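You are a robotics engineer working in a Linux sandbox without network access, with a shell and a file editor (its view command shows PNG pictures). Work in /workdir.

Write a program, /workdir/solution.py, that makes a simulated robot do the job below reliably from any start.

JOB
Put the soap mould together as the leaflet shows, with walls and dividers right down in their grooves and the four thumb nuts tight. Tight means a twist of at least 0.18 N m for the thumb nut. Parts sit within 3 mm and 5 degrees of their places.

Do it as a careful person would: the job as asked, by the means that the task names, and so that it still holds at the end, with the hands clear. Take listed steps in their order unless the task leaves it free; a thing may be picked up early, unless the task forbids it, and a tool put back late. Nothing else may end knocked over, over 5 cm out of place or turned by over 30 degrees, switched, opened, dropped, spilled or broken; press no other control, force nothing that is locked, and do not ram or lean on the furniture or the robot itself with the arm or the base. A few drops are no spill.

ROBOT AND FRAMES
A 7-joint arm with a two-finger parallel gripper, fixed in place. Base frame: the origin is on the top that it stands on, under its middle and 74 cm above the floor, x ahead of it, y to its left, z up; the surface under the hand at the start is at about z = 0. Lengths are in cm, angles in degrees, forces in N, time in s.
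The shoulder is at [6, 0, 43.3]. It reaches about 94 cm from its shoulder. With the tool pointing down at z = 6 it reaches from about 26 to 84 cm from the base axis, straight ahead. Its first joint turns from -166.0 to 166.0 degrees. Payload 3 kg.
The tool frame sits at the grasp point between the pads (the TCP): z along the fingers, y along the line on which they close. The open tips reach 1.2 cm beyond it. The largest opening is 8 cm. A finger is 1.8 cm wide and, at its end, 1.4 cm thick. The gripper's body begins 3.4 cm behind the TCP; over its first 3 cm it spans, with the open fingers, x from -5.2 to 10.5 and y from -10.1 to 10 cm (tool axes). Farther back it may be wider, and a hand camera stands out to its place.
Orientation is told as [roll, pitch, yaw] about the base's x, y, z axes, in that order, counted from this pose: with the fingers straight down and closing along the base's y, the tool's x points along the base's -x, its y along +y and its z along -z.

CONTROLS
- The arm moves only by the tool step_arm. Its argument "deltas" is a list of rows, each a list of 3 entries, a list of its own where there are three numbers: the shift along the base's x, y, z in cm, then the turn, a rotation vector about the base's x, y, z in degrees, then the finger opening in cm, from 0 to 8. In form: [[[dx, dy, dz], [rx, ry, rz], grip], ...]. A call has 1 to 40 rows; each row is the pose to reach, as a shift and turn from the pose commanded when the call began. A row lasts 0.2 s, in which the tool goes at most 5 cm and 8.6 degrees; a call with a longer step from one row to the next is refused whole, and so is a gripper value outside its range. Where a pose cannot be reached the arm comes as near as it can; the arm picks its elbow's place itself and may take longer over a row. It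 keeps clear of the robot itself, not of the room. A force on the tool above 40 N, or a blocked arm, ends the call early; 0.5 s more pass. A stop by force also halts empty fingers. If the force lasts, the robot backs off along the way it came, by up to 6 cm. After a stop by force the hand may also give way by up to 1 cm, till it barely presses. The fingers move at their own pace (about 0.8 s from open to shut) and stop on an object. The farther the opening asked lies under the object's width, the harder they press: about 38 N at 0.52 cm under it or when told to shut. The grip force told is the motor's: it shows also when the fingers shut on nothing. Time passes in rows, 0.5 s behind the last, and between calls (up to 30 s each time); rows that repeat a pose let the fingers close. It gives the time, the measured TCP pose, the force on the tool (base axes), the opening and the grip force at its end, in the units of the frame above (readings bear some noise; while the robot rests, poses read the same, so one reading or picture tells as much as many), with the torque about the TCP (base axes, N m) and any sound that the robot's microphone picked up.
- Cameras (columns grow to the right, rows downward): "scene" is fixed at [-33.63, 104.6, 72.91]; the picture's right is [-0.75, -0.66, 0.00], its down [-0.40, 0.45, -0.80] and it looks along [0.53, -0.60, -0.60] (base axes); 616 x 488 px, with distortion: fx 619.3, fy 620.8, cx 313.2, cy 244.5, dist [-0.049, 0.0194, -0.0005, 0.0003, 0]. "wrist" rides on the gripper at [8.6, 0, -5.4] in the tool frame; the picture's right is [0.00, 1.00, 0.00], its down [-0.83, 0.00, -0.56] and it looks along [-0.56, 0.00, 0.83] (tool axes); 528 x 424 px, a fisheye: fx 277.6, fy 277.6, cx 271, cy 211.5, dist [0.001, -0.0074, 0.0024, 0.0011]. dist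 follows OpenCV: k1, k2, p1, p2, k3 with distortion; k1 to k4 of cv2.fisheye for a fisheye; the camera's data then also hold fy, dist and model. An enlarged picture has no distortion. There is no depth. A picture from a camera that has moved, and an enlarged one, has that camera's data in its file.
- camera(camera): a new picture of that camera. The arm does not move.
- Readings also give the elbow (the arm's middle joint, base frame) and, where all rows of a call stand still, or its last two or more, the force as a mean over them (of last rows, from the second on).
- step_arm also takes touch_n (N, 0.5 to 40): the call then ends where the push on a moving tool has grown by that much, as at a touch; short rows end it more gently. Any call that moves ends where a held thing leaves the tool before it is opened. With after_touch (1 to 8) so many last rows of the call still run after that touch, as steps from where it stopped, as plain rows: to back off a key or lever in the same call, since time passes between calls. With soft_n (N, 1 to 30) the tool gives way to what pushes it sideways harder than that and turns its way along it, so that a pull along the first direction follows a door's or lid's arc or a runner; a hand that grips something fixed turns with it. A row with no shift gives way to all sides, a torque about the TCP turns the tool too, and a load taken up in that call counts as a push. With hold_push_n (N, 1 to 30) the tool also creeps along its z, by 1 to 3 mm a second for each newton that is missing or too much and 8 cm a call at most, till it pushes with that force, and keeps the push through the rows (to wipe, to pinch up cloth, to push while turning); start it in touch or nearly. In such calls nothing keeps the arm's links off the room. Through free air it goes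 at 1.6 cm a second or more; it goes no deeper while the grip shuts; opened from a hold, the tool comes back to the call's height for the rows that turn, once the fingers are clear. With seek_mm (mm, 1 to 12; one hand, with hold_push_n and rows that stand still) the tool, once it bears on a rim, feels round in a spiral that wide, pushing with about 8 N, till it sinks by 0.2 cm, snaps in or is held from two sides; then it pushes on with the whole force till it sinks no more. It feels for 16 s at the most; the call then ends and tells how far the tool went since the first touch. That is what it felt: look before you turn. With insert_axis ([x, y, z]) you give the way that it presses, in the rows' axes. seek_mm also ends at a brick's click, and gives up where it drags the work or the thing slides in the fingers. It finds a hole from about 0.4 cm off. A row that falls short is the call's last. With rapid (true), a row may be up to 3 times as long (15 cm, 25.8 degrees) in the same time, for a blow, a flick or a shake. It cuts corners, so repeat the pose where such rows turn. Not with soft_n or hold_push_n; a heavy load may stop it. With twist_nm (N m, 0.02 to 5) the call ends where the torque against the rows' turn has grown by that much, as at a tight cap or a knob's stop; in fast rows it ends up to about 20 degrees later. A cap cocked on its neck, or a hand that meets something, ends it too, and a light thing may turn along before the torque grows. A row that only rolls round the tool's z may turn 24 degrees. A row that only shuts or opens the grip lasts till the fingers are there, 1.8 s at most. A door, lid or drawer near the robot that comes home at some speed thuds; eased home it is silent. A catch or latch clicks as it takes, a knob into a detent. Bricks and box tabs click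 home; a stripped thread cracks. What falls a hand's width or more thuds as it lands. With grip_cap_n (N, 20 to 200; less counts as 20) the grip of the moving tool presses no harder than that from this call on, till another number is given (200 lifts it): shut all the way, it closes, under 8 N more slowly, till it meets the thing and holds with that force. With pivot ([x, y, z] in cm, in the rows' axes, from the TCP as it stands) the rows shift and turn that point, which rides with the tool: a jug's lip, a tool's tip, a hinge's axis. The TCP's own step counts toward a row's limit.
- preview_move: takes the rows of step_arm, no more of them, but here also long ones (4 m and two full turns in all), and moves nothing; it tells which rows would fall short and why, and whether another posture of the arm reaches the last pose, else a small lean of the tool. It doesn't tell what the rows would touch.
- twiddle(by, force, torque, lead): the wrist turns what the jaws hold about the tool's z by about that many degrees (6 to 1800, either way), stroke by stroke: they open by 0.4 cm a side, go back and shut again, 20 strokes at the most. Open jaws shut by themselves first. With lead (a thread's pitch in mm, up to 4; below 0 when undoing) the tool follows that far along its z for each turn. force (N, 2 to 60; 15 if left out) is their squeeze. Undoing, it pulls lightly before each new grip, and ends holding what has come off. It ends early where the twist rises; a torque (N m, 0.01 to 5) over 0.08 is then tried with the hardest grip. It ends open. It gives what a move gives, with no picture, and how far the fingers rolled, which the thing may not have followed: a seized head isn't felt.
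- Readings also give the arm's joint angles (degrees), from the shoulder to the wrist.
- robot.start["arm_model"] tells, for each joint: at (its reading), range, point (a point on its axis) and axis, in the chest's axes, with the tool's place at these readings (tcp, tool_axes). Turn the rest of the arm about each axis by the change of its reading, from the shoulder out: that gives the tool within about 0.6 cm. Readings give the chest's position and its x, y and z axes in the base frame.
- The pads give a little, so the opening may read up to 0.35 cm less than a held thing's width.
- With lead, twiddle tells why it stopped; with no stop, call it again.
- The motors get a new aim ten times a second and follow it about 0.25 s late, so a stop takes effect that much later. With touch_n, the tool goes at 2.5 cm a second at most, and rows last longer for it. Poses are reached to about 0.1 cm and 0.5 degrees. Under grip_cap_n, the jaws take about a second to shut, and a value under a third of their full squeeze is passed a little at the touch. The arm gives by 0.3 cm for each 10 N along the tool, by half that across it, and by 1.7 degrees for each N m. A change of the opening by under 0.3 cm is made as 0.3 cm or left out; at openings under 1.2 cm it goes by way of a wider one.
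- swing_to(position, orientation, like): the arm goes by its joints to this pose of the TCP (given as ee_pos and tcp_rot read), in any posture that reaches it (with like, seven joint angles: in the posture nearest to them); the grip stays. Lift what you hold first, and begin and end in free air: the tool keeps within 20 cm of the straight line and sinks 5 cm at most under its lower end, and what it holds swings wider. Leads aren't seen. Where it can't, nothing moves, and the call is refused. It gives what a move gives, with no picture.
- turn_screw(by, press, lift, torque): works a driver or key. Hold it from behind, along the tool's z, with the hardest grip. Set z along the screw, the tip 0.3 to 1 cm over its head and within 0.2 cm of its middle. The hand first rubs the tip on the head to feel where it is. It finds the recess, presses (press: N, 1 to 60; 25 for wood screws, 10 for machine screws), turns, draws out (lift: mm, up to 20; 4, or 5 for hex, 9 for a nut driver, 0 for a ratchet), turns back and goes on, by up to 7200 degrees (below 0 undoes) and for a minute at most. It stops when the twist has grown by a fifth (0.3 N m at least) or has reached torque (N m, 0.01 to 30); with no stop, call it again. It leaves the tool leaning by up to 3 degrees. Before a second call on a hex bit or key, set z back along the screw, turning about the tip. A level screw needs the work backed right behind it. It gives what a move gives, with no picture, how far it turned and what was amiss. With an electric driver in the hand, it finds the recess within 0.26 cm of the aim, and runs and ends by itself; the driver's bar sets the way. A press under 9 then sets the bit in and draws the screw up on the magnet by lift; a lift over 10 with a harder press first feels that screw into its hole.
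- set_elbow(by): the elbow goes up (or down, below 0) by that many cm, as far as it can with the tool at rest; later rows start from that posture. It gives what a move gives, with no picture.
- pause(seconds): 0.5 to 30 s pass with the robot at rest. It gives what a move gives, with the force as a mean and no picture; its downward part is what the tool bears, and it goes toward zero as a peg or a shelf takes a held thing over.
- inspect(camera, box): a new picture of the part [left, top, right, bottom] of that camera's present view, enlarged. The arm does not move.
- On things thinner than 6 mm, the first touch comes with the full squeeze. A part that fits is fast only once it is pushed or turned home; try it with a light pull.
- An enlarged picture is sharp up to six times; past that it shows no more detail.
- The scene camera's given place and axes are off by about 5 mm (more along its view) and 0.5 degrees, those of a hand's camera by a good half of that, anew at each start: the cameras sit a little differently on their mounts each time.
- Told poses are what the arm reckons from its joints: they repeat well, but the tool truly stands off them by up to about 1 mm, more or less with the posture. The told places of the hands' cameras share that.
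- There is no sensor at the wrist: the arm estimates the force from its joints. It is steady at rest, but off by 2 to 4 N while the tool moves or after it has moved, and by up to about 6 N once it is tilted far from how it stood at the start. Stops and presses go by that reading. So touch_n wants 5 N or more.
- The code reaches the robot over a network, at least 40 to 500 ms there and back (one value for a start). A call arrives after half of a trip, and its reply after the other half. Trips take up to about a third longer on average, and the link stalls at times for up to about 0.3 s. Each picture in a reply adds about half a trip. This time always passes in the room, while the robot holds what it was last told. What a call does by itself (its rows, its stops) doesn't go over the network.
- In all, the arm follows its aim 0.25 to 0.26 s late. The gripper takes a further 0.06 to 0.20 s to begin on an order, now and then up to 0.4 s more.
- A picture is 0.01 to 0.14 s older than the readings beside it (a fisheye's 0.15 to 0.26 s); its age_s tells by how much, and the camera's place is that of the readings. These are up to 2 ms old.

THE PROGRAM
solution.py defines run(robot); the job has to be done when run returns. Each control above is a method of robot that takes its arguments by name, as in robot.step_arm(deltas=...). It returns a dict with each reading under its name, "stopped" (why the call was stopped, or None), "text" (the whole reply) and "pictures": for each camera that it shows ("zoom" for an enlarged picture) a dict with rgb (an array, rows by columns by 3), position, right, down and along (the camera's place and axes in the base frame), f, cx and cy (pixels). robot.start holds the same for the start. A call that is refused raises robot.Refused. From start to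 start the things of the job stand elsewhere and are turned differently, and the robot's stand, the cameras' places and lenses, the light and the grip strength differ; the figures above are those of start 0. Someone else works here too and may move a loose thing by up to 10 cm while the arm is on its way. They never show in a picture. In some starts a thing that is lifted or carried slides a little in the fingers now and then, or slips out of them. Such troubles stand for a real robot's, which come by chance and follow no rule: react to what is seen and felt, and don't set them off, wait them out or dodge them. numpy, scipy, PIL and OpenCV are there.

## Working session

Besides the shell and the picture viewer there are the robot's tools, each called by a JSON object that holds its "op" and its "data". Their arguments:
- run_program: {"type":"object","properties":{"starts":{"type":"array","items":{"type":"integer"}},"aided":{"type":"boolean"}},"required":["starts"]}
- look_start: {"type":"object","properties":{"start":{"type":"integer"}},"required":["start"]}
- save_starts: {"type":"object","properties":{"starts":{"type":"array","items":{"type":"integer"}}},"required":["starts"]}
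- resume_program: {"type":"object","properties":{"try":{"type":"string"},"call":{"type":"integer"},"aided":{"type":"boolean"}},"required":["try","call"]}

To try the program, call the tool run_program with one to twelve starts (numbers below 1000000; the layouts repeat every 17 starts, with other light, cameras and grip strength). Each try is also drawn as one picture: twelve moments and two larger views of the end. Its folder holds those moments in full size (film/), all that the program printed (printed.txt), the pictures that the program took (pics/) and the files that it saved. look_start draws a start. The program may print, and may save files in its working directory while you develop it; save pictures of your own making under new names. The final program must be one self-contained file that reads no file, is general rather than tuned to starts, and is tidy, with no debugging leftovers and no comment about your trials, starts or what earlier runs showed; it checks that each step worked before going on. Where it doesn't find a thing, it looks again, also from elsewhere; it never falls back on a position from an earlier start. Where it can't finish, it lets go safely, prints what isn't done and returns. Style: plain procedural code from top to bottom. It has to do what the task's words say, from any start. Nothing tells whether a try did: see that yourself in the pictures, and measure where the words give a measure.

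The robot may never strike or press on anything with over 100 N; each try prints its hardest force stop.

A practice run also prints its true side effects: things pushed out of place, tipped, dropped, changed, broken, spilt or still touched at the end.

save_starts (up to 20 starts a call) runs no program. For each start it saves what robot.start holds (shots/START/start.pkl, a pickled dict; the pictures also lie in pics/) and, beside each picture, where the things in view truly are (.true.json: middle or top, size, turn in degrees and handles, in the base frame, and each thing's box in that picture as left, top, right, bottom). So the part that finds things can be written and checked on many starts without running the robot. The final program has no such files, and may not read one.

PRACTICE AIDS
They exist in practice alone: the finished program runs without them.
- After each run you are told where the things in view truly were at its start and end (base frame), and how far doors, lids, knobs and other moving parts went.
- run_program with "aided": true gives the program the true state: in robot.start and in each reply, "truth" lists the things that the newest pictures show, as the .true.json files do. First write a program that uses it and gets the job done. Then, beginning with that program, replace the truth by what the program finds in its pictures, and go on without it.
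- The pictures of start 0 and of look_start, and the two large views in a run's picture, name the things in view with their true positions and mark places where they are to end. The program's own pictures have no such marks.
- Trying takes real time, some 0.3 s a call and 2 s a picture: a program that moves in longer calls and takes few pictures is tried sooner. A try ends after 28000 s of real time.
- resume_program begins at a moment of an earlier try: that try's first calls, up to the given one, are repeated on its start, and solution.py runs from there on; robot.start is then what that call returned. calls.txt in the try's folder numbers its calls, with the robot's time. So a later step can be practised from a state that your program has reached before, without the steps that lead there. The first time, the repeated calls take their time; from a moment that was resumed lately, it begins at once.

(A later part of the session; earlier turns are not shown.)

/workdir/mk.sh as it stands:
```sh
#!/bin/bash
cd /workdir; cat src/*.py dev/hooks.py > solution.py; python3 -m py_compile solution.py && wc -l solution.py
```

```bash
cd /workdir; cat src/50_find.py
```

```text
# ---------------------------------------------------------------- the work place

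def ground(points):
    """The height of the table, the board or the base under points."""
    local = apply(inv(S.base), points)[..., :2]
    on_board = ((local > BOARD[0][:2]) & (local < BOARD[1][:2])).all(-1)
    return np.where((abs(local) < (13.5, 8.8)).all(-1), BASE_TOP, np.where(on_board, BOARD_TOP, 0.0))


def set_base(frame):
    """Notes the base's pose, and boxes round the stand, the leaflet, the board and what is fixed on it."""
    S.base, low = frame, BOARD[1][2]
    S.screens = [box(pose(), *STAND), box(frame @ pose([0, 14.5, -BASE_TOP], turn([-27, 0, 0])), (-24, 0, 0), (24, 3, 30))]
    S.fixtures = S.screens + S.racks + [box(frame, *BOARD), box(frame, (-13.5, -8.8, low), (13.5, 8.8, 0))]
    for u, v in itertools.product((-1, 1), repeat=2):
        S.fixtures.append(box(frame @ pose([12.4 * u, 7.7 * v, low]), (-2.3, -2.3, 0), (2.3, 2.3, 1.2)))
        S.fixtures.append(box(frame @ pose([STUD_U * u, STUD_V * v, 0]), (-0.3, -0.3, 0), (0.3, 0.3, STUD_HEIGHT)))


def bases_in(view):
    """Poses at which a view shows something like the base, each with its quality, the best first."""
    found = []
    for score, frame in strips(view, BASE, BASE_TOP):
        _, quality = fit([view], BASE, frame, (1, 1, 0.5, 0.3, 0.3, 3), reaches=(1.2, 0.6, 0.3))
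        if frame[:2, 1] @ (frame[:2, 3] - SHOULDER) < 0:
            frame = frame @ level((0, 0, 0), 180)
        found.append((score * quality, frame))
    return sorted(found, key=lambda item: -item[0])


def spot_base():
    """Looks round till something like the base proves to be it from above; gives its rough pose and the views."""
    move(shifted(S.aim, UP * max(0.0, LOOKOUT_Z - S.aim[2, 3])))
    bearing = heading(S.aim[:2, 3] - SHOULDER)
    for spin in (0, -40, 40, -80, 80, -120, 120):
        if spin and abs(bearing + spin) < 150:
            swing(hand_down([*(SHOULDER + 44 * level_way(bearing + spin)[:2]), LOOKOUT_Z], bearing + spin))
        views = [look()]
        guesses = bases_in(views[0]) + bases_in(camera_view(S.robot.camera(camera="scene")["pictures"]["scene"]))
        for quality, guess in sorted(guesses, key=lambda item: -item[0])[:3]:
            if quality > 0.35 and 25 < np.linalg.norm(guess[:2, 3] - SHOULDER) < 70:
                go_to_lookout(guess[:3, 3], LOOKOUT_Z, heading(guess[:, 1]), 0.4)
                views.append(look())
                for better, frame in bases_in(views[-1])[:1]:
                    trace("base", quality, guess, better, frame)
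                    if better > 0.7:
                        return frame, views
    raise Trouble("the mould's base is nowhere to be seen")


def survey():
    """Finds the base, tells its front from its back, calibrates the wrist camera on it and notes the parts."""
    frame, views = spot_base()
    go_to_lookout(frame[:3, 3], LOOKOUT_Z + 3, heading(frame[:, 0]) + 180, 0.15)
    views.append(look())
    rims = apply(frame, [[(u, v, BOARD[1][2]) for u in range(-12, 13)] for v in (-16.5, 16.5)])
    colour = np.median(colours(views[-1], project(views[-1], rims)), axis=1)
    paleness = colour[:, 2] / (colour[:, 0] + 1)
    if paleness[0] > paleness[1] + 0.15:
        frame = frame @ level((0, 0, 0), 180)
    set_base(frame)
    for spin in (270, 180):
        go_to_lookout(frame[:3, 3], 26.0, heading(frame[:, 0]) + spin, 0.33)
        views.append(look())
    for point in apply(frame, SEARCH_PLACES[:4]):
        go_to_lookout(point, 26.0)
        views.append(look())
    frame = settle(views, BASE, frame, [(2.0, 0.4), (1.2, 0.4), (0, 1), (0, 1), (0, 1), (4, 2)])
    frame, quality = calibrate(views, frame)
    trace("calibrated", frame, quality, S.lens_error, np.median(S.mounts, axis=0)[:3, 3])
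    if quality < 0.8:
        raise Trouble("the mould's base cannot be measured")
    set_base(frame)
    note_parts(views[-7:], KIT)
    search(KIT, SEARCH_PLACES[4:])
    note_racks()


def remeasure_mould(view, leeway, blockers=()):
    """Brings the poses of the base and of the fitted walls, dividers and bars up to date."""
    flat = (leeway, leeway, 0.003, 0.01, 0.01, 4 * leeway)
    reaches = (2 * leeway + 0.1, 0.15, 0.1)
    frame, quality = fit([view], BASE, S.base, flat, part_boxes(S.fitted + S.loose, 0.05) + list(blockers), reaches)
    if quality > 0.5:
        for part in S.fitted:
            part.pose = frame @ inv(S.base) @ part.pose
        set_base(frame)
    for part in S.fitted:
        if part.kind is not NUT:
            others = part_boxes([other for other in S.fitted if other is not part]) + list(blockers)
            frame, quality = fit([view], part.kind, part.pose, np.minimum(flat, (0.1, 0.1, 1, 1, 1, 0.4)), others, reaches)
            if quality > 0.5:
                part.pose = frame


def look_at_mould(spin=0):
    go_to_lookout(apply(S.base, [0, 0, 4.5]), 18.0, heading(S.base[:, 1]) + spin, 0.52)
    return look()


# ---------------------------------------------------------------- the loose parts

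def loose_part(kind, frame):
    return Record(kind=kind, pose=frame, put_off=False)


def of_kind(parts, kind):
    return [part for part in parts if part.kind is kind]


def missing(kind):
    return kind.count - len(of_kind(S.loose + S.fitted, kind))


def forget(part):
    S.loose = [other for other in S.loose if other is not part]


def within_work(point):
    u, v, _ = apply(inv(S.base), point)
    return abs(u) < 57 and -38 < v < 22 and not any(np.linalg.norm(point[:2] - spot) < 1.5 for spot in S.false_spots)


def sightings(views, kind):
    """Where the views show a part of this kind that is not yet known, the likeliest first."""
    known = S.loose + S.fitted
    found = []
    if kind in (BAR, NUT):
        masks = S.screens + part_boxes(known, 0.8) + [box(S.base, (-14.2, -9.5, -2), (14.2, 9.5, 0))]
    else:
        masks = S.screens + part_boxes(S.fitted, 0.3)
    for view in views:
        if kind is NUT:
            for score, point in dark_spots(view, 2.4, masks):
                ray = point - view.pose[:3, 3]
                found.append((score, pose(point + ray * (ground(point) + 1.7 - point[2]) / ray[2] + 0.7 * UP), view))
            continue
        for score, frame in strips(view, kind, BOARD_TOP + kind.size[2] - 0.2 * (kind is BAR), masks):
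            leeway = (0.7, 0.5, 0.6, 8, 4, 2) if kind is BAR else (0.5, 0.3, 0.4, 0.01, 0.01, 2)
            better, quality = fit([view], kind, frame, leeway)
            if score > 0.7 and (kind is BAR or quality > 0.55):
                found.append((score + 0.5 * quality, frame if kind is BAR else better, view))
    found = [item for item in found if within_work(item[1][:3, 3])]
    if kind is NUT:
        found = [(sum(other for other, near, _ in found if apart(frame, near) < 1.5) + score, frame, view)
                 for score, frame, view in found]
        found = [item for item in found if item[0] > 1.3]
    return [(frame, view) for _, frame, view in sorted(found, key=lambda item: -item[0])]


def note_parts(views, kinds):
    for kind in kinds:
        for frame, view in sightings(views, kind) if missing(kind) else []:
            if missing(kind) and not any(overlap(kind, frame, part.kind, part.pose) for part in S.loose + S.fitted):
                S.loose.append(loose_part(kind, frame))
                if kind in (SIDE, END):
                    S.loose[-1].pose = by_grooves(view, kind, frame)


def search(kinds, places):
    """Looks at one place after another, given from the base, till no part of these kinds is missing."""
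    for point in apply(S.base, places):
        if not any(missing(kind) for kind in kinds):
            return
        try:
            go_to_lookout(point, 26.0)
        except Trouble:
            continue
        note_parts([look()], kinds)


def note_racks():
    """The thin parts stand between pairs of low blocks on the board."""
    for part, sign in itertools.product(S.loose, (-1, 1)):
        if part.kind.name in RACK_PLACES:
            half = np.array([0.95, part.kind.size[1] / 2 + 0.95, 1.4])
            S.racks.append(box(part.pose @ pose([sign * RACK_PLACES[part.kind.name], 0, -part.kind.size[2]]), -half, half))
    set_base(S.base)


def by_grooves(view, kind, frame):
    """A wall's pose, shifted along it and turned end for end so that its grooves lie where they show."""
    spots = np.array([(place + along * width, kind.size[1] / 2 - share * depth, 0) for place, width, depth in kind.notches
                      for along in (-0.3, 0, 0.3) for share in (0.4, 0.6)])
    shifts = np.outer(np.arange(-1.2, 1.21, 0.05), [1, 0, 0])
    places = apply(frame, np.array([spots, spots * [1, -1, 1]])[:, None] + shifts[:, None])
    pixels = project(view, places)
    shown = (in_picture(view, pixels) & ~hidden(view, places, view.hand)).all(0)
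    tint = np.log(np.maximum(np.array([colours(view, side) for side in pixels]) @ LIKENESS[kind.stuff], 0) + 10)
    lead = ((tint[1] - tint[0]) * shown).sum(1)
    lead -= np.median(lead) * (kind is END)
    best = abs(lead).argmax()
    return frame @ level(shifts[best] * (lead[best] != 0), 180 * (lead[best] < 0))


def measure_standing(part, again):
    """Measures a wall or divider from above, looking along it: from the handier end, or else from the other."""
    kind, yaw = part.kind, heading(part.pose[:, 0])
    frame = level([*part.pose[:2, 3], ground(part.pose[:3, 3]) + kind.size[2]], yaw)
    tools = sorted((hand_down([*frame[:2, 3], TRAVEL_Z], yaw + spin) for spin in (0, 180)), key=posture_change)
    go_to_lookout(frame[:3, 3], 15.5, heading(tools[again][:, 1]) - 90, 0.6)
    view = look()
    frame = settle([view], kind, frame, [(0.9, 0.3), (0.9, 0.15), (0, 1), (0, 1), (0, 1), (3, 1.5)])
    frame, quality = fit([view], kind, frame, (0.6, 0.2, 0.02, 0.01, 0.05, 1.5))
    if kind in (SIDE, END):
        frame = by_grooves(view, kind, frame)
    return fit([view], kind, frame, (0.15, 0.1, 0.02, 0.01, 0.05, 1.0), reaches=(0.2, 0.12, 0.1))


def resting(frame, bias):
    """The pose in which a bar at this place and yaw would rest if its weight bore so far off its middle."""
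    frame = level([*apply(frame, [0, 0, -BAR.size[2]])[:2], 0], heading(frame[:, 0]))
    under = box_points((-BAR.size[0] / 2, -BAR.size[1] / 2, 0), (BAR.size[0] / 2, BAR.size[1] / 2, 0), 0.2)
    height, along, across = linprog([1, *(bias @ frame[:3, :2])], -np.c_[np.ones(len(under)), under[:, :2]],
                                    -ground(apply(frame, under)), bounds=(None, None)).x
    lean = np.degrees(np.arcsin(np.clip([across, -along, 0], -0.8, 0.8)))
    return nudged(frame, (0, 0, height, *lean)) @ pose([0, 0, BAR.size[2]])


def hole_darkness(views, frames):
    """For each of several poses of a bar, how much darker than their surroundings its holes show."""
    spots = [(x, y, 0) for place, radius in BAR.holes for share in (0.6, 1.6) for x, y in ring(share * radius, 8, place)]
    places, total = np.array([apply(frame, spots) for frame in frames]), 0
    for view in views:
        pixels = project(view, places)
        shown = (in_picture(view, pixels) & ~hidden(view, places, view.hand)).reshape(-1, 2, 16).all(2)
        shade = np.sort(np.log(colours(view, pixels)[..., 0] + 5).reshape(-1, 2, 2, 8))
        total += (np.clip(shade[:, :, 1, :4].mean(2) - shade[:, :, 0, 4:].mean(2), -0.2, 1.0) * shown).sum(1)
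    return total


def by_holes(views, frame):
    """A bar's pose, shifted in its plane so that its holes lie where they show."""
    frames = [frame @ pose([x, y, 0]) for x in np.arange(-1.2, 1.21, 0.08) for y in np.arange(-0.56, 0.57, 0.08)]
    return frames[hole_darkness(views, frames).argmax()]


def bar_pose(views, guess, blockers):
    """The pose of a bar near a guess: one in which it can rest, unless another fits the views clearly better."""
    guess = settle(views, BAR, guess, [(2.4, 0.4), (1.2, 0.3), (0.8, 0.8), (0, 1), (0, 1), (4, 2)], blockers)
    at_rest, free = [], []
    for bias in np.outer((0, -0.8, 0.8), S.base[:3, 0]):
        frame, _ = fit(views, BAR, resting(guess, bias), (0.6, 0.5, 0.2, 3, 1, 2), blockers)
        frame = resting(by_holes(views, resting(frame, bias)), bias)
        at_rest.append(fit(views, BAR, frame, (0.15, 0.15, 0.04, 1, 0.4, 1), blockers, (0.25, 0.12, 0.1)))
    for roll, pitch in ((0, 0), (0, 7), (0, -7), (20, 0), (-20, 0)):
        free.append(fit(views, BAR, nudged(guess, (0, 0, 0, roll, pitch, 0)), (0.6, 0.5, 0.6, 8, 4, 2), blockers))
    frames, qualities = zip(*at_rest, *free)
    darkness = hole_darkness(views, frames)
    best = np.argmax(qualities + 0.12 * darkness + 0.12 * (np.arange(len(frames)) < len(at_rest)))
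    return frames[best], qualities[best] + 0.06 * (darkness[best] - 2.5)


def measure_bar(part, again):
    """Measures a bar, which may lie tilted on the board's edge, from two sides."""
    middle, views = np.array([*part.pose[:2, 3], 2.0]), []
    for _ in range(2):
        go_to_lookout(middle, 21.0, None, 0.45 - 0.25 * again, views[0] if views else None)
        views.append(look())
    blockers = S.screens + part_boxes([other for other in S.loose + S.fitted if other is not part])
    return bar_pose(views, level(middle, heading(part.pose[:, 0])), blockers)


def measure_on_mould(part, again):
    """Measures, from two sides, a part that has come to rest in or over a seat."""
    kind, seat, blockers = part.kind, nearest_seat(part), part_boxes(S.fitted)
    views = [look_at_mould(spin - 25 * again) for spin in (-25, 50)]

    def mismatch(changes):
        frames = [nudged(seat, change) for change in changes.T]
        return -sum(contrast(view, kind, frames, blockers, 0.18) for view in views)

    bounds = [(-1.2, 1.2), (-2.4, 2.4), (-0.2, kind.entry + 0.3), (-25, 25), (-22, 22), (-12, 12)]
    guess = differential_evolution(mismatch, bounds, maxiter=70, popsize=40, seed=int(again), polish=False,
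                                   vectorized=True, updating="deferred").x
    results = [fit(views, kind, frame, (0.3, 0.3, 0.3, 4, 2, 1), blockers) for frame in (seat, nudged(seat, guess))]
    return max(results, key=lambda result: result[1])


def hull_mask(pixels, shape):
    mask = np.zeros(shape, np.uint8)
    cv2.fillConvexPoly(mask, cv2.convexHull(np.round(pixels * 16).astype(np.int32)), 255, cv2.LINE_AA, 4)
    return mask.astype(np.float32) / 255


def nut_rims():
    return [np.array([(*corner, -height) for corner in ring(radius) for height in heights]) for radius, heights in
            ((KNOB_RADIUS, (0, KNOB_HEIGHT)), (COLLAR_RADIUS, (KNOB_HEIGHT, NUT.size[2])))]


def edge_field(image, full):
    """Two layers that hold each edge's strength, up to a limit, and twice its direction."""
    down, across = (ndimage.gaussian_filter(image, (0.9, 0.9, 0), order) for order in ((1, 0, 0), (0, 1, 0)))
    field = np.dstack([(across ** 2 - down ** 2).sum(2), 2 * (across * down).sum(2)])
    return (field / (np.linalg.norm(field, axis=2, keepdims=True) + full ** 2)).astype(np.float32)


def nut_likeness(view, frames, middle):
    """For each way a nut may rest, a map of how well it fits the view at each level shift from a point."""
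    grain, size, span = 0.06, 76, 34
    flat, valid, _ = plan_view(view, middle, size * grain, grain)
    red, green, blue = np.moveaxis(cv2.GaussianBlur(flat, (0, 0), 1.0), 2, 0)
    shade = np.log(red + 6)
    limit = (np.percentile(shade[38:-38, 38:-38], 8) + np.percentile(shade, 55)) / 2
    black = np.maximum((limit - shade) / 0.2, (blue - green) / (green + 20) / 0.04)
    brass = ((red - blue) / (red + 12) - 0.3) / 0.12
    stuffs = (np.clip(np.dstack([black, brass]), -1, 1) * valid[..., None]).astype(np.float32)
    layers = np.dstack([stuffs, edge_field(np.log(flat + 8), 0.12) * valid[..., None]])
    lens, maps = view.pose[:3, 3], []
    for frame in frames:
        masks = []
        for rim in nut_rims():
            points = apply(frame, rim)
            points = lens + (points - lens) * ((middle[2] - lens[2]) / (points[:, 2:] - lens[2]))
            masks.append(hull_mask((points - middle)[:, :2] / grain + size - span, (2 * (size - span) + 1,) * 2))
        knob, collar = masks
        if apply(inv(frame), lens)[2] < -KNOB_HEIGHT:
            knob = knob * (1 - collar)
        else:
            collar = collar * (1 - knob)
        outline = edge_field(np.dstack([knob, collar]), 0.2)
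        template = np.dstack([knob, 0.4 * collar, 3 * outline])
        maps.append(cv2.matchTemplate(layers, template, cv2.TM_CCORR) - 0.8 * abs(outline).sum())
    return np.array(maps) * grain ** 2, (np.arange(2 * span + 1) - span) * grain


def nut_pose(views, middle):
    """The pose in which a nut near a point best fits the views, and how well it does."""
    floors = np.unique(ground(middle + np.c_[ring(1.8, 8), np.zeros(8)]))
    rests = [(0, 0), (180, 0)] + list(itertools.product((70, 90), range(0, 360, 15)))
    frames = []
    for floor, (lean, yaw) in itertools.product(floors, rests):
        frame = level((0, 0, 0), yaw) @ pose(axes=turn([0, lean, 0])) @ pose([0, 0, KNOB_HEIGHT / 2])
        frames.append(shifted(frame, [*middle[:2], floor - apply(frame, np.vstack(nut_rims()))[:, 2].min()]))
    results = [nut_likeness(view, frames, np.array([*middle[:2], floors.mean() + 1.3])) for view in views]
    total, shifts = sum(maps for maps, _ in results) / len(views), results[0][1]
    index, row, column = np.unravel_index(total.argmax(), total.shape)
    return shifted(frames[index], [shifts[column], shifts[row], 0]), total.max() / 5.5


def measure_nut(part, again):
    """Measures a nut from two sides: where it is, and whether it stands, lies or is upside down."""
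    middle, views = np.array([*apply(part.pose, [0, 0, -KNOB_HEIGHT / 2])[:2], 2.0]), []
    for lead in (0.5, 0.15):
        go_to_lookout(middle, 20.0, None, lead + 0.2 * again, views[0] if views else None)
        views.append(look_closely(middle, 5.0))
    frame, quality = nut_pose(views, middle)
    if tilt(frame) < 1:
        frame, _ = fit(views, NUT, frame, (0.1, 0.1, 0.02, 1, 1, 0.01), reaches=(0.15, 0.1))
    return frame, quality


def way_to_measure(part):
    if part.kind is NUT:
        return measure_nut
    if apart(nearest_seat(part), part.pose) < 3.0:
        return measure_on_mould
    return measure_bar if part.kind is BAR else measure_standing


def locate(kind):
    """A part of this kind that is not yet fitted, freshly measured from close by."""
    near, searches = np.zeros(3), 0
    while searches < 3:
        if not of_kind(S.loose, kind):
            searches += 1
            search([kind], [near] + sorted(SEARCH_PLACES, key=lambda place: np.linalg.norm(place - near)))
        if not of_kind(S.loose, kind):
            S.false_spots = []
            if kind is NUT:
                break
            S.loose.append(loose_part(kind, free_seats(kind)[-(searches % 2)]))
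        part = of_kind(S.loose, kind)[0]
        measure = way_to_measure(part)
        forget(part)
        for again in (False, True):
            frame, quality = measure(part, again)
            trace("located", kind.name, frame, quality, measure.__name__)
            if quality < (0.3 if kind is BAR else 0.45):
                break
            part.pose = frame
            if quality > (0.55 if kind is BAR or measure is measure_on_mould else 0.7):
                S.loose = [other for other in S.loose if other.kind is not kind or apart(other.pose, frame) > 1.5]
                S.loose.append(part)
                return part
        near = apply(inv(S.base), part.pose[:3, 3]) * [1, 1, 0]
        S.false_spots.append(part.pose[:2, 3])
    raise Trouble(f"no {kind.name} is to be found")
```

```bash
cd /workdir; cat src/60_handle.py
```

```text
# ---------------------------------------------------------------- choosing how to take a part

def just_over(tool):
    """The tool drawn a little upward, square to its closing line."""
    return shifted(tool, 1.5 * unit(UP - tool[:3, 1] * tool[2, 1]))


def way_in(tool, opening, skip=None):
    """The poses by which the hand comes down to a low pose, or None if they are not all free."""
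    if not reachable(tool):
        return None
    low = just_over(tool)
    before = low @ pose([0, 0, -2.5])
    top = overhead(before)
    if top is None or not reachable(before):
        return None
    way = line(top, before, 2.0) + line(before, low, 1.3)
    return [top, before, low] if all(clearance(step, opening, skip) > 0.2 for step in way) else None


def straight_holds(part):
    """Ways to take a wall, divider or bar across its width, the handiest first.

    Each is the tool's pose, the opening and whether the part can be fitted in that hold. A bar may be
    taken askew, so that the shutting fingers swing it into line.
    """
    kind, (length, width, height) = part.kind, part.kind.size
    rolls, skews = ((0, -5, 5, -10, 10, -14, 14, -20, 20), (0, -12, 12, -20, 20, -28, 28, -36, 36)) if kind is BAR else ((0,), (0,))
    options = itertools.product((0, -0.3, 0.3, -0.6, 0.6, -0.9, 0.9), (0, -12, 12, -25, 25, 38), rolls, skews, (0, 180))
    options = [(3 * abs(share) + abs(pitch) / 15 + abs(roll) / 3 + abs(skew) / 9, share, pitch, roll, skew, side)
               for share, pitch, roll, skew, side in options if not (roll and skew) and (pitch or not skew)]
    corners = [[(x, y, TIP) for x in (-0.6, 0.6)] for y in (-width / 2, width / 2)]
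    for _, share, pitch, roll, skew, side in sorted(options):
        hold = level((0, 0, 0), side) @ level((share * (length / 2 - 1) - kind.offset, 0, 0), skew)
        hold = hold @ pose(axes=DOWN @ turn([roll, 0, 0]) @ turn([0, pitch, 0]))
        opening = width + 1.1 + abs(skew) / 18
        bites = -apply(hold, corners)[..., 2].min(1)
        depths = np.arange(kind.depth + TIP, min(0.3 * height, 1.2), -0.08)
        tools = [part.pose @ shifted(hold, UP * (bites.min() - bite)) for bite in depths]
        if clearance(tools[-1], opening) <= 0.08 or not reachable(tools[0]):
            continue
        for bite, tool in zip(depths, tools):
            if clearance(tool, opening) > 0.08:
                swung = apply(tool @ squared(inv(tool) @ part.pose), part_points(kind) * [1, 1, 0.6])
                if not skew or gaps(swung, obstacles(part)).min() > 0.1:
                    yield tool, opening, abs(roll) + abs(skew) == 0 and abs(share) < 0.5 and abs(pitch) < 20 and bite > 0.7
                break


def nut_holds(nut):
    """Ways to take a nut by its knob, those that best let it be stood upright first."""
    axis, middle = nut.pose[:3, 2], apply(nut.pose, [0, 0, -KNOB_HEIGHT / 2])
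    standing, opening = abs(axis[2]) > 0.8, NUT.size[1] + 1.0
    if standing:
        yaws = [(heading(S.base[:, 0]) + spin, 0.3 * abs(np.sin(np.radians(spin)))) for spin in range(0, 360, 15)]
    else:
        yaws = [(heading(axis) + side + spin, abs(spin) / 5) for side in (0, 180) for spin in range(-40, 41, 8)]
    spots = sorted((4 * lift ** 2 + 3 * abs(aside), lift, aside) for lift in (0, 0.3, 0.55, 0.8, 1.1)[:5 if standing else 3]
                   for aside in (0, -0.3, 0.3))
    for leans in ((0,), range(-32, 51, 8)) if axis[2] > 0.8 else (range(-32, 51, 8),):
        options = []
        for (yaw, cost), lean in itertools.product(yaws, leans):
            tool = leaning(middle, yaw, lean)
            needed = upright_lean(tool[:3, :3].T @ axis)
            cost += abs(needed - np.clip(needed, -30, 46)) / 7 + (abs(lean) + abs(needed)) / 30 + (lean / 50) ** 4
            if clearance(shifted(tool, UP * spots[-1][1]), opening, nut) < -0.3:
                continue
            for more, lift, aside in spots:
                moved = shifted(tool, UP * lift + aside * level_way(yaw))
                room = clearance(moved, opening, nut)
                if room > 0.1:
                    ready = lean == 0 and axis[2] > 0.9 and lift < 1
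                    options.append((cost + more + 14 * max(0.0, 0.35 - room) * ready, moved, ready))
                if room > (0.35 if lean == 0 else 0.1):
                    break
        for _, tool, ready in sorted(options, key=lambda option: option[0]):
            if reachable(tool):
                yield tool, opening, ready


def leaning(place, yaw, lean):
    """The tool leaning about its closing line; a lean above zero lifts its camera."""
    return hand_down(place, yaw) @ pose(axes=turn([0, lean, 0]))


def upright_lean(axis):
    """The lean at which an axis, given in the tool frame, points up."""
    return np.degrees(np.arctan2(axis[0], -axis[2]))


def squared(in_hand):
    """A part's pose in the hand once the pads have centred it and turned it square to them."""
    up = unit(in_hand[:3, 2] * [1, 0, 1])
    side = np.array([0, np.sign(in_hand[1, 1]) or 1.0, 0])
    return pose(axes=np.array([np.cross(side, up), side, up]).T) @ pose(inv(in_hand)[:3, 3] * [-1, 0, -1])


def free_seats(kind):
    """Where a part of this kind may still go, from the measured base and the grooves that take it."""
    height = kind.size[2]
    if kind is SIDE:
        seats = [level((0, v * STUD_V, height), 90 + 90 * v) for v in (1, -1)]
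    elif kind is END:
        seats = [level((9.6 * u, 0, height), 90 * u) for u in (1, -1)]
    elif kind is BAR:
        seats = [level((STUD_U * u, 0, SIDE.size[2] + height), yaw) for u in (1, -1) for yaw in (90, -90)]
    elif kind is NUT:
        seats = [pose((STUD_U * u, STUD_V * v, STUD_HEIGHT - kind.entry + height))
                 for u, v in ((1, 1), (-1, -1), (1, -1), (-1, 1))]
    else:
        seats = [level((0, 0, height), yaw + 90 * (kind is SHORT)) for yaw in (0, 180)]
    seats = [S.base @ seat for seat in seats]
    seats = [seat for seat in seats if all(apart(seat, part.pose) > 2 for part in of_kind(S.fitted, kind))]
    return [in_grooves(kind, seat) for seat in seats] if kind in (END, LONG, SHORT) else seats


def in_grooves(kind, seat):
    grooves = np.array([apply(part.pose, [place, part.kind.size[1] / 2 - depth, 0])
                        for part in S.fitted if part.kind.stuff == "wood" for place, _, depth in part.kind.notches])
    a, b = (grooves[np.linalg.norm(grooves - apply(seat, [end * kind.size[0] / 2, 0, 0]), axis=1).argmin()] for end in (-1, 1))
    middle = (a + b) / 2
    if kind is SHORT:
        middle += (of_kind(S.fitted, LONG)[0].pose[:3, 3] - middle) / 3
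    return level([*middle[:2], seat[2, 3]], heading(b - a))


def nearest_seat(part):
    return min(free_seats(part.kind), key=lambda seat: np.linalg.norm(seat - part.pose))


def usable_seat(part, in_hand):
    """The nearest free seat that the hand can bring a part to, or None."""
    for seat in sorted(free_seats(part.kind), key=lambda seat: apart(seat, part.pose)):
        tool = seat @ inv(in_hand)
        above = shifted(tool, UP * (part.kind.entry + 2.5))
        if clearance(tool, part.kind.size[1] + 1.0, part) > 0 and reachable(tool) and reachable(above):
            return seat
    return None


def plan_grasp(part):
    """A grasp that lets the part be fitted, or else one to lay it down better, or None."""
    stopgap, tried = None, 0
    for tool, opening, ready in nut_holds(part) if part.kind is NUT else straight_holds(part):
        tried += stopgap is not None
        if tried > 12:
            break
        if not ready and stopgap is not None:
            continue
        ready = ready and (part.kind is NUT or usable_seat(part, inv(tool) @ part.pose) is not None)
        grasp = Record(hold=inv(part.pose) @ tool, opening=opening, ready=ready, way=way_in(tool, opening, part))
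        if grasp.way is not None and ready:
            return grasp
        if grasp.way is not None and stopgap is None:
            stopgap = grasp
    return stopgap


# ---------------------------------------------------------------- taking, holding and laying down

def go_down(way, opening):
    """Sets the fingers and follows a way in as far as its last stretch."""
    rise()
    if S.held is None:
        set_fingers(opening)
    travel(way[0])
    S.way_out = way[::-1]
    if not move(way[1]):
        raise Trouble("the way down is blocked")


def pick(part, grasp):
    """Takes a part and lifts it to travelling height."""
    kind = part.kind
    go_down(grasp.way, grasp.opening)
    confirm_place(part)
    tool = part.pose @ grasp.hold
    run_rows(line(S.aim, just_over(tool), 0.5) + line(just_over(tool), tool, 0.3), touch_n=7)
    if np.linalg.norm(S.aim[:3, 3] - tool[:3, 3]) > 0.3:
        raise Trouble(f"the fingers met something on the way to the {kind.name}")
    grip(part)
    if kind is not NUT and ground(part.pose[:3, 3]) == BASE_TOP:
        ease_out(part)
    rise()


def ease_out(part):
    """Levels a part that rests askew on the mould while lifting it, so that it does not bind there."""
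    length, _, height = part.kind.size
    middle = apply(part.pose, [0, 0, -height]) + UP * (height + length / 2 * abs(part.pose[2, 0]) + 0.3)
    move(level(middle, heading(part.pose[:, 0])) @ inv(part.in_hand), stride=0.25)
    S.way_out = []


def by_near_end(view, kind, frame):
    """A divider's pose, shifted along it so that the edges of its end under the camera lie where they show."""
    (length, width, height), lens = kind.size, apply(inv(frame), view.pose[:3, 3])
    sense, shifts = np.sign(lens[0]), np.arange(-1.3, 1.3, 0.02)
    reach, falls = length / 2 + sense * shifts, []
    for depth in (0, height):
        edge = np.array([[(sense * far, share * width, -depth) for share in (-0.15, 0, 0.15)] for far in reach])
        step = np.array([0.008 * sense * (lens[2] + depth), 0, 0])
        falls.append(sum(-np.sign(far) * colours(view, project(view, apply(frame, edge + far * step)))
                         for far in (-2, -1, 1, 2)).mean(1) @ LIKENESS[kind.stuff])
    face = (abs(lens[0]) - reach) * (1 / lens[2] - 1 / (lens[2] + height))
    total = falls[0] + falls[1] * np.clip(face / 0.015 - 0.7, 0, 1)
    return frame @ pose([shifts[total.argmax()] - 0.04 * sense, 0, 0])


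def grip(part):
    """Shuts the fingers on a part, and notes how it sits in them."""
    kind, frame, opening = part.kind, part.pose, S.opening
    width = set_fingers(0.0) + 0.1 * (kind is NUT)
    if not max(0.12, kind.size[1] - 0.4) < width < kind.size[1] + 0.4:
        set_fingers(opening)
        raise Trouble(f"the fingers did not get the {kind.name}")
    view = look()
    if kind is NUT:
        part.in_hand = squared(inv(view.tool) @ frame @ pose([0, 0, -KNOB_HEIGHT / 2])) @ pose([0, 0, KNOB_HEIGHT / 2])
    else:
        part.in_hand = squared(inv(view.tool) @ frame)
        frame = view.tool @ part.in_hand
        if kind in DIVIDERS:
            frame = by_near_end(view, kind, frame)
        frame, quality = fit([view], kind, frame, (0.04, 0.05, 0.02, 0.01, 0.1, 0.05), reaches=(0.15, 0.1))
        trace("gripped", inv(part.in_hand) @ inv(view.tool) @ frame, quality, width)
        if quality > 0.5:
            part.in_hand = inv(view.tool) @ frame
    part.lean, S.held = upright_lean(part.in_hand[:3, 2]), part
    forget(part)


def confirm_place(part):
    """A last look from just above a part, which someone may have moved."""
    view = look()
    frame, quality = fit([view], part.kind, part.pose, (0.1, 0.1, 0.03, 0.3, 0.3, 0.5), reaches=(0.25, 0.12))
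    trace("confirm", inv(part.pose) @ frame, quality)
    if quality < (0.15 if part.kind is NUT else 0.3):
        raise Trouble(f"the {part.kind.name} is not where it was")
    if quality > 0.6:
        part.pose = frame


def check_hold(part, allowed=3.5):
    """Looks at the part in the hand; notes if it has slid, or turned by more than is allowed, and tells so."""
    view, kind, results = look(), part.kind, []
    for drop, pitch in itertools.product((0, 0.7, 1.4, 2.1) if kind is not BAR else (0, 0.5), (0, -5, 5, -12, 12)):
        guess = view.tool @ pose([0, 0, drop], turn([0, pitch, 0])) @ part.in_hand
        frame, quality = fit([view], kind, guess, (0.15, 0.02, 0.5, 0.01, 3, 0.05), reaches=(0.3, 0.12, 0.06))
        results.append((quality + 0.08 * (not results), inv(view.tool) @ frame))
    quality, in_hand = max(results, key=lambda result: result[0])
    change = inv(part.in_hand) @ in_hand
    slid = quality > 0.5 and (abs(change[2, 3]) > 0.25 or tilt(change) > allowed)
    trace("held", change, quality, slid)
    if slid:
        part.in_hand = in_hand
    return view, slid


def free_spots(kind):
    """Level poses for a part on free stretches of the board or the table, the nearest and roomiest first."""
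    things = [(into, half) for into, half in obstacles() if (half[:2] < 30).all()]
    corner = np.array([kind.size[0] / 2 + 1, kind.size[1] / 2 + 1, 0])
    outline, spots = box_points(-corner, corner, 1.5), []
    yaws = (0,) if kind is NUT else (0, 90, 45, -45)
    for u, v, yaw in itertools.product(range(-37, 38, 2), np.arange(-28.5, 10, 1.5), yaws):
        frame = S.base @ level((u, v, 0), yaw)
        reach, foot = np.linalg.norm(frame[:2, 3] - SHOULDER), apply(frame, outline)
        if 33 < reach < 68 and np.ptp(ground(foot)) == 0:
            floor = ground(foot[0])
            room = min(3.0, box_gaps(foot + UP * (floor + 0.8 - BASE_TOP), things).min())
            if room > 0.4:
                cost = apart(frame, S.aim) / 12 - room + abs(reach - 48) / 8 + max(0, v) / 3 + (floor < BOARD_TOP)
                spots.append((cost, shifted(frame, UP * (floor + kind.size[2] - BASE_TOP))))
    return [frame for _, frame in sorted(spots, key=lambda spot: spot[0])]


def resting_tools(part):
    """Tool poses that would put the held part down on a free spot, a nut as nearly upright as it can."""
    spots = free_spots(part.kind)
    if part.kind is not NUT:
        for spot, side in itertools.product(spots, (0, 180)):
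            yield spot @ level((0, 0, 0), side) @ inv(part.in_hand)
        return
    needed, rims = upright_lean(part.in_hand[:3, 2]), apply(part.in_hand, np.vstack(nut_rims()))
    for share in (1, 0.9, 0.8, 0.5, 0):
        for spot, spin in itertools.product(spots[:150:6], range(0, 360, 30)):
            tool = leaning([*spot[:2, 3], 0], heading(S.aim[:, 1]) - 90 + spin, share * np.clip(needed, -33, 50))
            nut = tool @ part.in_hand
            regrasps = [leaning(spot[:3, 3], heading(nut[:, 2]) + side, lean) for side, lean in ((0, 45), (180, -32))]
            if tilt(nut) < 12 or not share or any(clearance(hand, 3.6) > 0.3 and reachable(hand) for hand in regrasps):
                yield shifted(tool, UP * (ground(spot[:3, 3]) - apply(tool, rims)[:, 2].min()))


def lower_to_rest(part):
    """Brings the held part down on a free spot."""
    opening = part.kind.size[1] + 1.0
    for tool in resting_tools(part):
        for lift in (0, 0.25, 0.5):
            way = clearance(shifted(tool, UP * lift), opening) > 0.02 and way_in(shifted(tool, UP * lift), opening)
            if way:
                go_down(way, opening)
                run_rows(line(S.aim, way[2], 0.5) + line(way[2], shifted(tool, UP * (lift or -0.4)), 0.15), touch_n=6)
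                return
    raise Trouble(f"there is no room to put the {part.kind.name} down")


def release(part, gap=1.0):
    S.held = None
    set_fingers(min(8.0, max(part.kind.size[1], S.reading["gripper_width"]) + gap))


def lay_down(part):
    lower_to_rest(part)
    trace("laid", part.pose)
    release(part)
    S.loose.insert(0, part)
    rise()


def grip_afresh(part):
    """Stands a divider that has slid on the board, and takes it again at the proper depth without leaving it."""
    kind = part.kind
    lower_to_rest(part)
    part.pose = level([*part.pose[:2, 3], ground(part.pose[:3, 3]) + kind.size[2]], heading(part.pose[:, 0]))
    release(part, 0.4)
    S.loose.insert(0, part)
    hold = hand_down(part.pose[:3, 3], heading(S.aim[:, 1]) - 90) @ pose([kind.offset, 0, kind.depth])
    move(hold, stride=0.4, touch_n=7)
    S.way_out = []
    grip(part)
    rise()


def drag(part):
    """Draws a part that cannot be gripped to where there is more room, with the shut fingertips on its top."""
    kind, shifts = part.kind, []
    points, boxes = apply(part.pose, part_points(kind)) + 0.3 * UP, obstacles(part)
    room = min(0.2, gaps(points, boxes).min() - 0.05)
    for yaw in range(0, 360, 15):
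        free = itertools.takewhile(lambda far: gaps(points + far * level_way(yaw), boxes).min() > room, range(1, 8))
        shifts += [far * level_way(yaw) for far in free][1:]

    def awkwardness(shift):
        place = part.pose[:3, 3] + shift
        hand = hand_down(place + 0.6 * UP, heading(part.pose[:, 0]))
        room = min(0.3, clearance(hand, kind.size[1] + 3.0, part), box_gaps(points + shift + 0.5 * UP, boxes).min())
        return max(0.0, abs(np.linalg.norm(place[:2] - SHOULDER) - 52) - 18) - 8 * room + abs(np.linalg.norm(shift) - 4) / 4

    tops = apply(part.pose, [(x, 0, 0) for x in (0, -3, 3, -6, 6)])
    if kind is NUT:
        tops = [[*apply(part.pose, [0, 0, -KNOB_HEIGHT / 2])[:2], apply(part.pose, nut_rims()[0])[:, 2].max()]]
    for shift, lean, top, yaw in itertools.product(sorted(shifts, key=awkwardness)[:4], (0, 20, 38), tops, range(0, 360, 20)):
        tool = leaning(top, yaw, lean) @ pose([0.8 * (lean > 0), 0, -TIP])
        if all(clearance(end, 0.0, part) > 0.3 and reachable(end) for end in (tool, shifted(tool, shift))):
            way = way_in(tool, 0.0, part)
            if way is not None:
                trace("drag", tool, shift)
                go_down(way, 0.0)
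                if not move(shifted(tool, -0.8 * UP), stride=0.15, touch_n=5):
                    move(shifted(S.aim, shift - 0.1 * UP), stride=0.4)
                    part.pose, S.way_out = shifted(part.pose, shift), []
                rise()
                return
    raise Trouble(f"the {kind.name} cannot be reached")
```

```bash
cd /workdir; cat src/70_job.py
```

```text
# ---------------------------------------------------------------- fitting walls, dividers and bars

def search_offsets(step):
    """Level offsets to try, from none outward."""
    yield from [np.zeros(3)] * 2
    for radius, count in ((1, 4), (1.5, 8), (2.6, 10)):
        for angle in (np.arange(count) * (count // 2 + 1 if count > 4 else 1)) * 360 / count:
            yield step * radius * level_way(angle)


def well_held(part):
    """Whether a part hangs straight enough and deep enough in the fingers to be fitted as it is."""
    tips = apply(inv(part.in_hand), [0, 0, TIP])
    return tips[2] < -min(1.3, 0.38 * part.kind.size[2]) and abs(upright_lean(part.in_hand[:3, 2]) - part.lean) < 6


def over(part, seat, height):
    """The tool's pose that holds a part so high over a seat."""
    return shifted(seat @ inv(part.in_hand), UP * height)


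def hover(part):
    """Brings the held part over a free seat, gripping it afresh if it has slid, and measures that seat."""
    kind = part.kind
    for _ in range(5):
        seat = usable_seat(part, part.in_hand) if well_held(part) else None
        top = None if seat is None else overhead(over(part, seat, kind.entry + 2.5))
        if top is not None:
            if apart(S.aim, top) > 2:
                travel(top)
            move(over(part, seat, kind.entry + 2.0), touch_n=8)
            view, _ = check_hold(part)
            if well_held(part):
                remeasure_mould(view, 0.05, [part_box(kind, view.tool @ part.in_hand)])
                return min(free_seats(kind), key=lambda other: np.linalg.norm(other - seat))
        if kind not in DIVIDERS:
            break
        grip_afresh(part)
    raise Trouble(f"the {kind.name} cannot be brought to its place in this hold")


def lower_in(part, seat):
    """Lowers the held part for as long as it gets on; tells how high its ends stay over the seat."""
    kind, height = part.kind, part.kind.entry + 0.4
    move(over(part, seat, height), stride=1.0)
    for _ in range(6):
        if height > kind.entry - 0.5:
            move(over(part, seat, kind.entry - 0.7), stride=0.1, touch_n=5)
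        else:
            low = over(part, seat, min(height, 0.4))
            run_rows(line(S.aim, low, 0.4) + line(low, over(part, seat, -1.0), 0.1), touch_n=8)
        if abs(S.aim[2, 3] - over(part, seat, 0)[2, 3]) > 0.17:
            check_hold(part, 2.5)
        ends = apply(S.aim @ part.in_hand, [(x * kind.size[0], 0, 0) for x in (-0.5, 0.5)])[:, 2] - seat[2, 3]
        before, height = height, ends.max()
        trace("push", ends)
        if ends.mean() < 0.3 or height > min(before, kind.entry) - 0.1 or not well_held(part):
            break
    return ends


def insert(part):
    """Brings the held part into its seat, feeling for the way in."""
    check_hold(part)
    for number, offset in enumerate(search_offsets(0.08)):
        if number in (0, 1, 6, 14) or not well_held(part):
            seat = hover(part)
        ends = lower_in(part, seat @ pose(offset))
        trace("tap", number, ends)
        if ends.mean() < 0.5 and ends.max() < 0.8:
            return
        move(shifted(S.aim, UP * (part.kind.entry + 0.5 - ends.min())), stride=1.0)
    raise Trouble(f"the {part.kind.name} does not go in")


def in_seat(part, frame):
    change = inv(nearest_seat(part)) @ frame
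    trace("seated?", change)
    return np.linalg.norm(change[:3, 3]) < 0.3 and tilt(change) < 1.5 and abs(heading(change[:, 0])) < 2.5


def note_seated(part):
    """Looks whether a part that was let go is right down in its seat; if it is not, it counts as loose again."""
    kind, view = part.kind, look_at_mould()
    remeasure_mould(view, 0.15, [part_box(kind, nearest_seat(part))])
    seat, blockers = nearest_seat(part), part_boxes(S.fitted)
    frame, quality = fit([view], kind, seat, (0.1, 0.1, 0.2, 0.01, 0.7, 0.4), blockers, (0.25, 0.12, 0.1))
    trace("seat quality", quality)
    if quality > 0.6 and in_seat(part, frame):
        part.pose = fit([view], kind, seat, (0.1, 0.1, 0.003, 0.01, 0.01, 0.4), blockers, (0.2, 0.1))[0]
        S.fitted.append(part)
    else:
        S.loose.insert(0, part)


def put_in(part):
    insert(part)
    release(part)
    note_seated(part)


# ---------------------------------------------------------------- the thumb nuts

def turning_yaw(seat):
    """A yaw of the tool over a seat from which it can turn clockwise by more than half a turn."""
    return heading(seat[:2, 3] - SHOULDER) + 160


def stud_in(view, tip):
    """The middle of the bright stud tip in its dark hole near a point, or None."""
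    grain = 0.015
    flat, _, points = plan_view(view, tip, 1.3, grain)
    shade = np.log(flat[..., 2] + 10)
    bright = np.clip((shade - np.median(shade) - 0.2) / 0.6, 0, 1).astype(np.float32)
    radius = grain * np.hypot(*np.mgrid[-30:31, -30:31])
    disc, rim = radius < STUD_RADIUS, (radius > STUD_RADIUS + 0.03) & (radius < STUD_RADIUS + 0.14)
    match = cv2.filter2D(bright, -1, (disc / disc.sum() - rim / rim.sum()).astype(np.float32))[30:-30, 30:-30]
    trace("stud", points[30:-30, 30:-30][match > match.max() - 0.03].mean(0) - tip, match.max())
    return points[30:-30, 30:-30][match > match.max() - 0.03].mean(0) if match.max() > 0.5 else None


def stud_under(seat):
    """The seat of a nut, set right by a close look at its stud from above; None if no bare stud shows."""
    tip = seat[:3, 3] + UP * (NUT.entry - NUT.size[2])
    go_to_lookout(tip, 12.0, turning_yaw(seat) - 115, 0.03)
    found = stud_in(look_closely(tip, 1.5), tip)
    return None if found is None else shifted(seat, found - tip)


def start_nut(nut, seat):
    """Sets the held nut on its stud and turns it till a light pull finds the thread holding."""
    def above(height, offset, spin=0):
        return hand_down(seat[:3, 3] + offset + UP * height, turning_yaw(seat) - spin) @ pose(-nut.in_hand[:3, 3])

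    for offset in itertools.islice(search_offsets(0.12), 1, 8):
        top = overhead(above(NUT.entry + 1.2, offset))
        if top is None:
            raise Trouble("the thumb nut cannot be brought to its stud")
        travel(top)
        move(above(NUT.entry + 1.2, offset), stride=1.0)
        move(above(0, offset), stride=0.1, touch_n=5)
        height = S.aim[2, 3] - above(0, offset)[2, 3]
        trace("nut touch", height)
        if height > NUT.entry + 0.5:
            raise Trouble("the thumb nut has slid in the fingers")
        if height > 0.25:
            run_rows([above(height, offset, spin) for spin in range(10, 231, 10)], hold_push_n=5)
            before = S.aim[2, 3]
            move(shifted(S.aim, UP * 0.6), stride=0.1, touch_n=7)
            trace("nut start", before - above(0, offset)[2, 3], S.aim[2, 3] - before)
            if S.aim[2, 3] - before < 0.35:
                return
    raise Trouble("the thumb nut does not take the thread")


def twist_nut(nut, height, most):
    """Takes hold of a nut so high over its seat and turns it by up to an angle; tells whether it came tight."""
    set_fingers(NUT.size[1] + 1.2)
    if not move(hand_down(nut.pose[:3, 3] + UP * (height - 0.5), heading(S.aim[:, 1]) - 90), stride=0.5, touch_n=8):
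        raise Trouble("the fingers met something on the way to a thumb nut")
    for angle, torque in [(min(most, 900), TWIST)] * int(np.ceil(most / 900)) + [(180, LEAST_TWIST)]:
        S.reading = S.robot.twiddle(by=angle, lead=THREAD_LEAD, torque=torque)
        S.aim, S.opening = measured(), S.reading["gripper_width"]
        nut.rolled += S.reading["fingers rolled"]
        trace("twiddle", S.reading["fingers rolled"], S.reading["ee_pos"], S.reading["stopped"])
        if "rose to the torque" in str(S.reading["stopped"]) and nut.rolled > LEAST_ROLL:
            return True
    return False


def screw_on(nut, seat):
    """Starts the held nut on its stud and runs it down."""
    start_nut(nut, seat)
    release(nut, 1.2)
    nut.pose, nut.rolled = seat, 0.0
    S.fitted.append(nut)
    if not twist_nut(nut, NUT.entry - 0.12, 2700) and stud_under(seat) is not None:
        S.loose.insert(0, S.fitted.pop())


def nut_is_tight(nut):
    """Tightens a fitted nut once more, and tells whether it is right down and has its twist."""
    low = hand_down(nut.pose[:3, 3] + 2 * UP, turning_yaw(nut.pose) - 60)
    for most in (120, 2700, 900):
        try:
            top = overhead(low)
            go_down([shifted(low, 4 * UP) if top is None else top, low], NUT.size[1] + 1.2)
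            S.way_out = []
            if twist_nut(nut, 0.1, most):
                return True
        except (Trouble, S.robot.Refused) as trouble:
            print(f"Trying again: {trouble}.")
    return False


# ---------------------------------------------------------------- the job

def prepare(robot):
    S.robot, S.reading = robot, robot.start
    S.model, S.chest = robot.start["arm_model"], np.array(robot.start["chest position"])
    S.aim, S.opening, S.way_out, S.held, S.dropped = measured(), 8.0, [], None, None
    S.body_points = np.vstack([box_points(low, high, 1.4) for low, high in HAND_BOXES] +
                              [[(x, y, z) for x, z in CAMERA_OUTLINE for y in (-1.4, 0, 1.4)]])
    S.fixtures, S.racks, S.loose, S.fitted, S.false_spots = [box(pose(), *STAND)], [], [], [], []
    S.mounts, S.lens_error, S.base = [], pose(), S.aim


def advance(kind):
    """Takes one part of this kind to its seat, or at least to a handier place."""
    part = locate(kind)
    if kind is not NUT and in_seat(part, part.pose):
        forget(part)
        S.fitted.append(part)
        return
    grasp = plan_grasp(part)
    trace("plan", grasp and (fmt(grasp.hold), grasp.ready))
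    if grasp is None:
        if part.put_off or missing(kind) + len(of_kind(S.loose, kind)) == 1:
            drag(part)
        part.put_off = True
    elif kind is NUT and grasp.ready:
        seat = free_seats(NUT)[0]
        found = stud_under(seat)
        pick(part, grasp)
        screw_on(part, seat if found is None else found)
    else:
        pick(part, grasp)
        if grasp.ready or kind in DIVIDERS:
            put_in(part)
        else:
            lay_down(part)


def recover():
    """After a mishap: sees to the part in the hand, or looks whether a lost one fell into its seat."""
    if S.held is not None and S.held.kind in DIVIDERS:
        grip_afresh(S.held)
        put_in(S.held)
    elif S.held is not None:
        lay_down(S.held)
    part, S.dropped = S.dropped, None
    if part is not None and part.kind is not NUT and ground(part.pose[:3, 3]) == BASE_TOP:
        note_seated(part)
    elif part is not None:
        S.loose.insert(0, part)
    rise()


def fit_one(kind):
    """Keeps at it till one more part of this kind is in its place."""
    count, deadline = len(S.fitted), S.reading["t"] + PATIENCE
    for _ in range(25):
        try:
            recover()
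            if len(S.fitted) == count:
                advance(kind)
        except (Trouble, S.robot.Refused) as trouble:
            print(f"Trying again: {trouble}.")
        if len(S.fitted) > count:
            return
        if S.reading["t"] > deadline:
            break
    raise Trouble(f"a {kind.name} and what comes after it are not in place")


def clear_hand():
    """Puts down what is still held, if need be right below, and takes the hand up and away."""
    try:
        if S.held is not None:
            lay_down(S.held)
    except Trouble:
        if S.held is not None:
            move(shifted(S.aim, -UP * S.aim[2, 3]), stride=0.4, touch_n=6)
            release(S.held)
    rise()
    go_to_lookout(S.base[:3, 3], 26.0)


def run(robot):
    prepare(robot)
    try:
        survey()
        for kind in KIT:
            for _ in range(kind.count):
                fit_one(kind)
        if not all([nut_is_tight(nut) for nut in of_kind(S.fitted, NUT)]):
            raise Trouble("a thumb nut is not tight")
        print("The mould is put together.")
    except (Trouble, robot.Refused) as trouble:
        print(f"Not finished: {trouble}.")
    try:
        clear_hand()
    except (Trouble, robot.Refused) as trouble:
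        print(f"The hand is not clear: {trouble}.")
```

```bash
cd /workdir; ./mk.sh; grep -n "^QUICK" solution.py
```

```text
1804 solution.py
1795:QUICK=True
```

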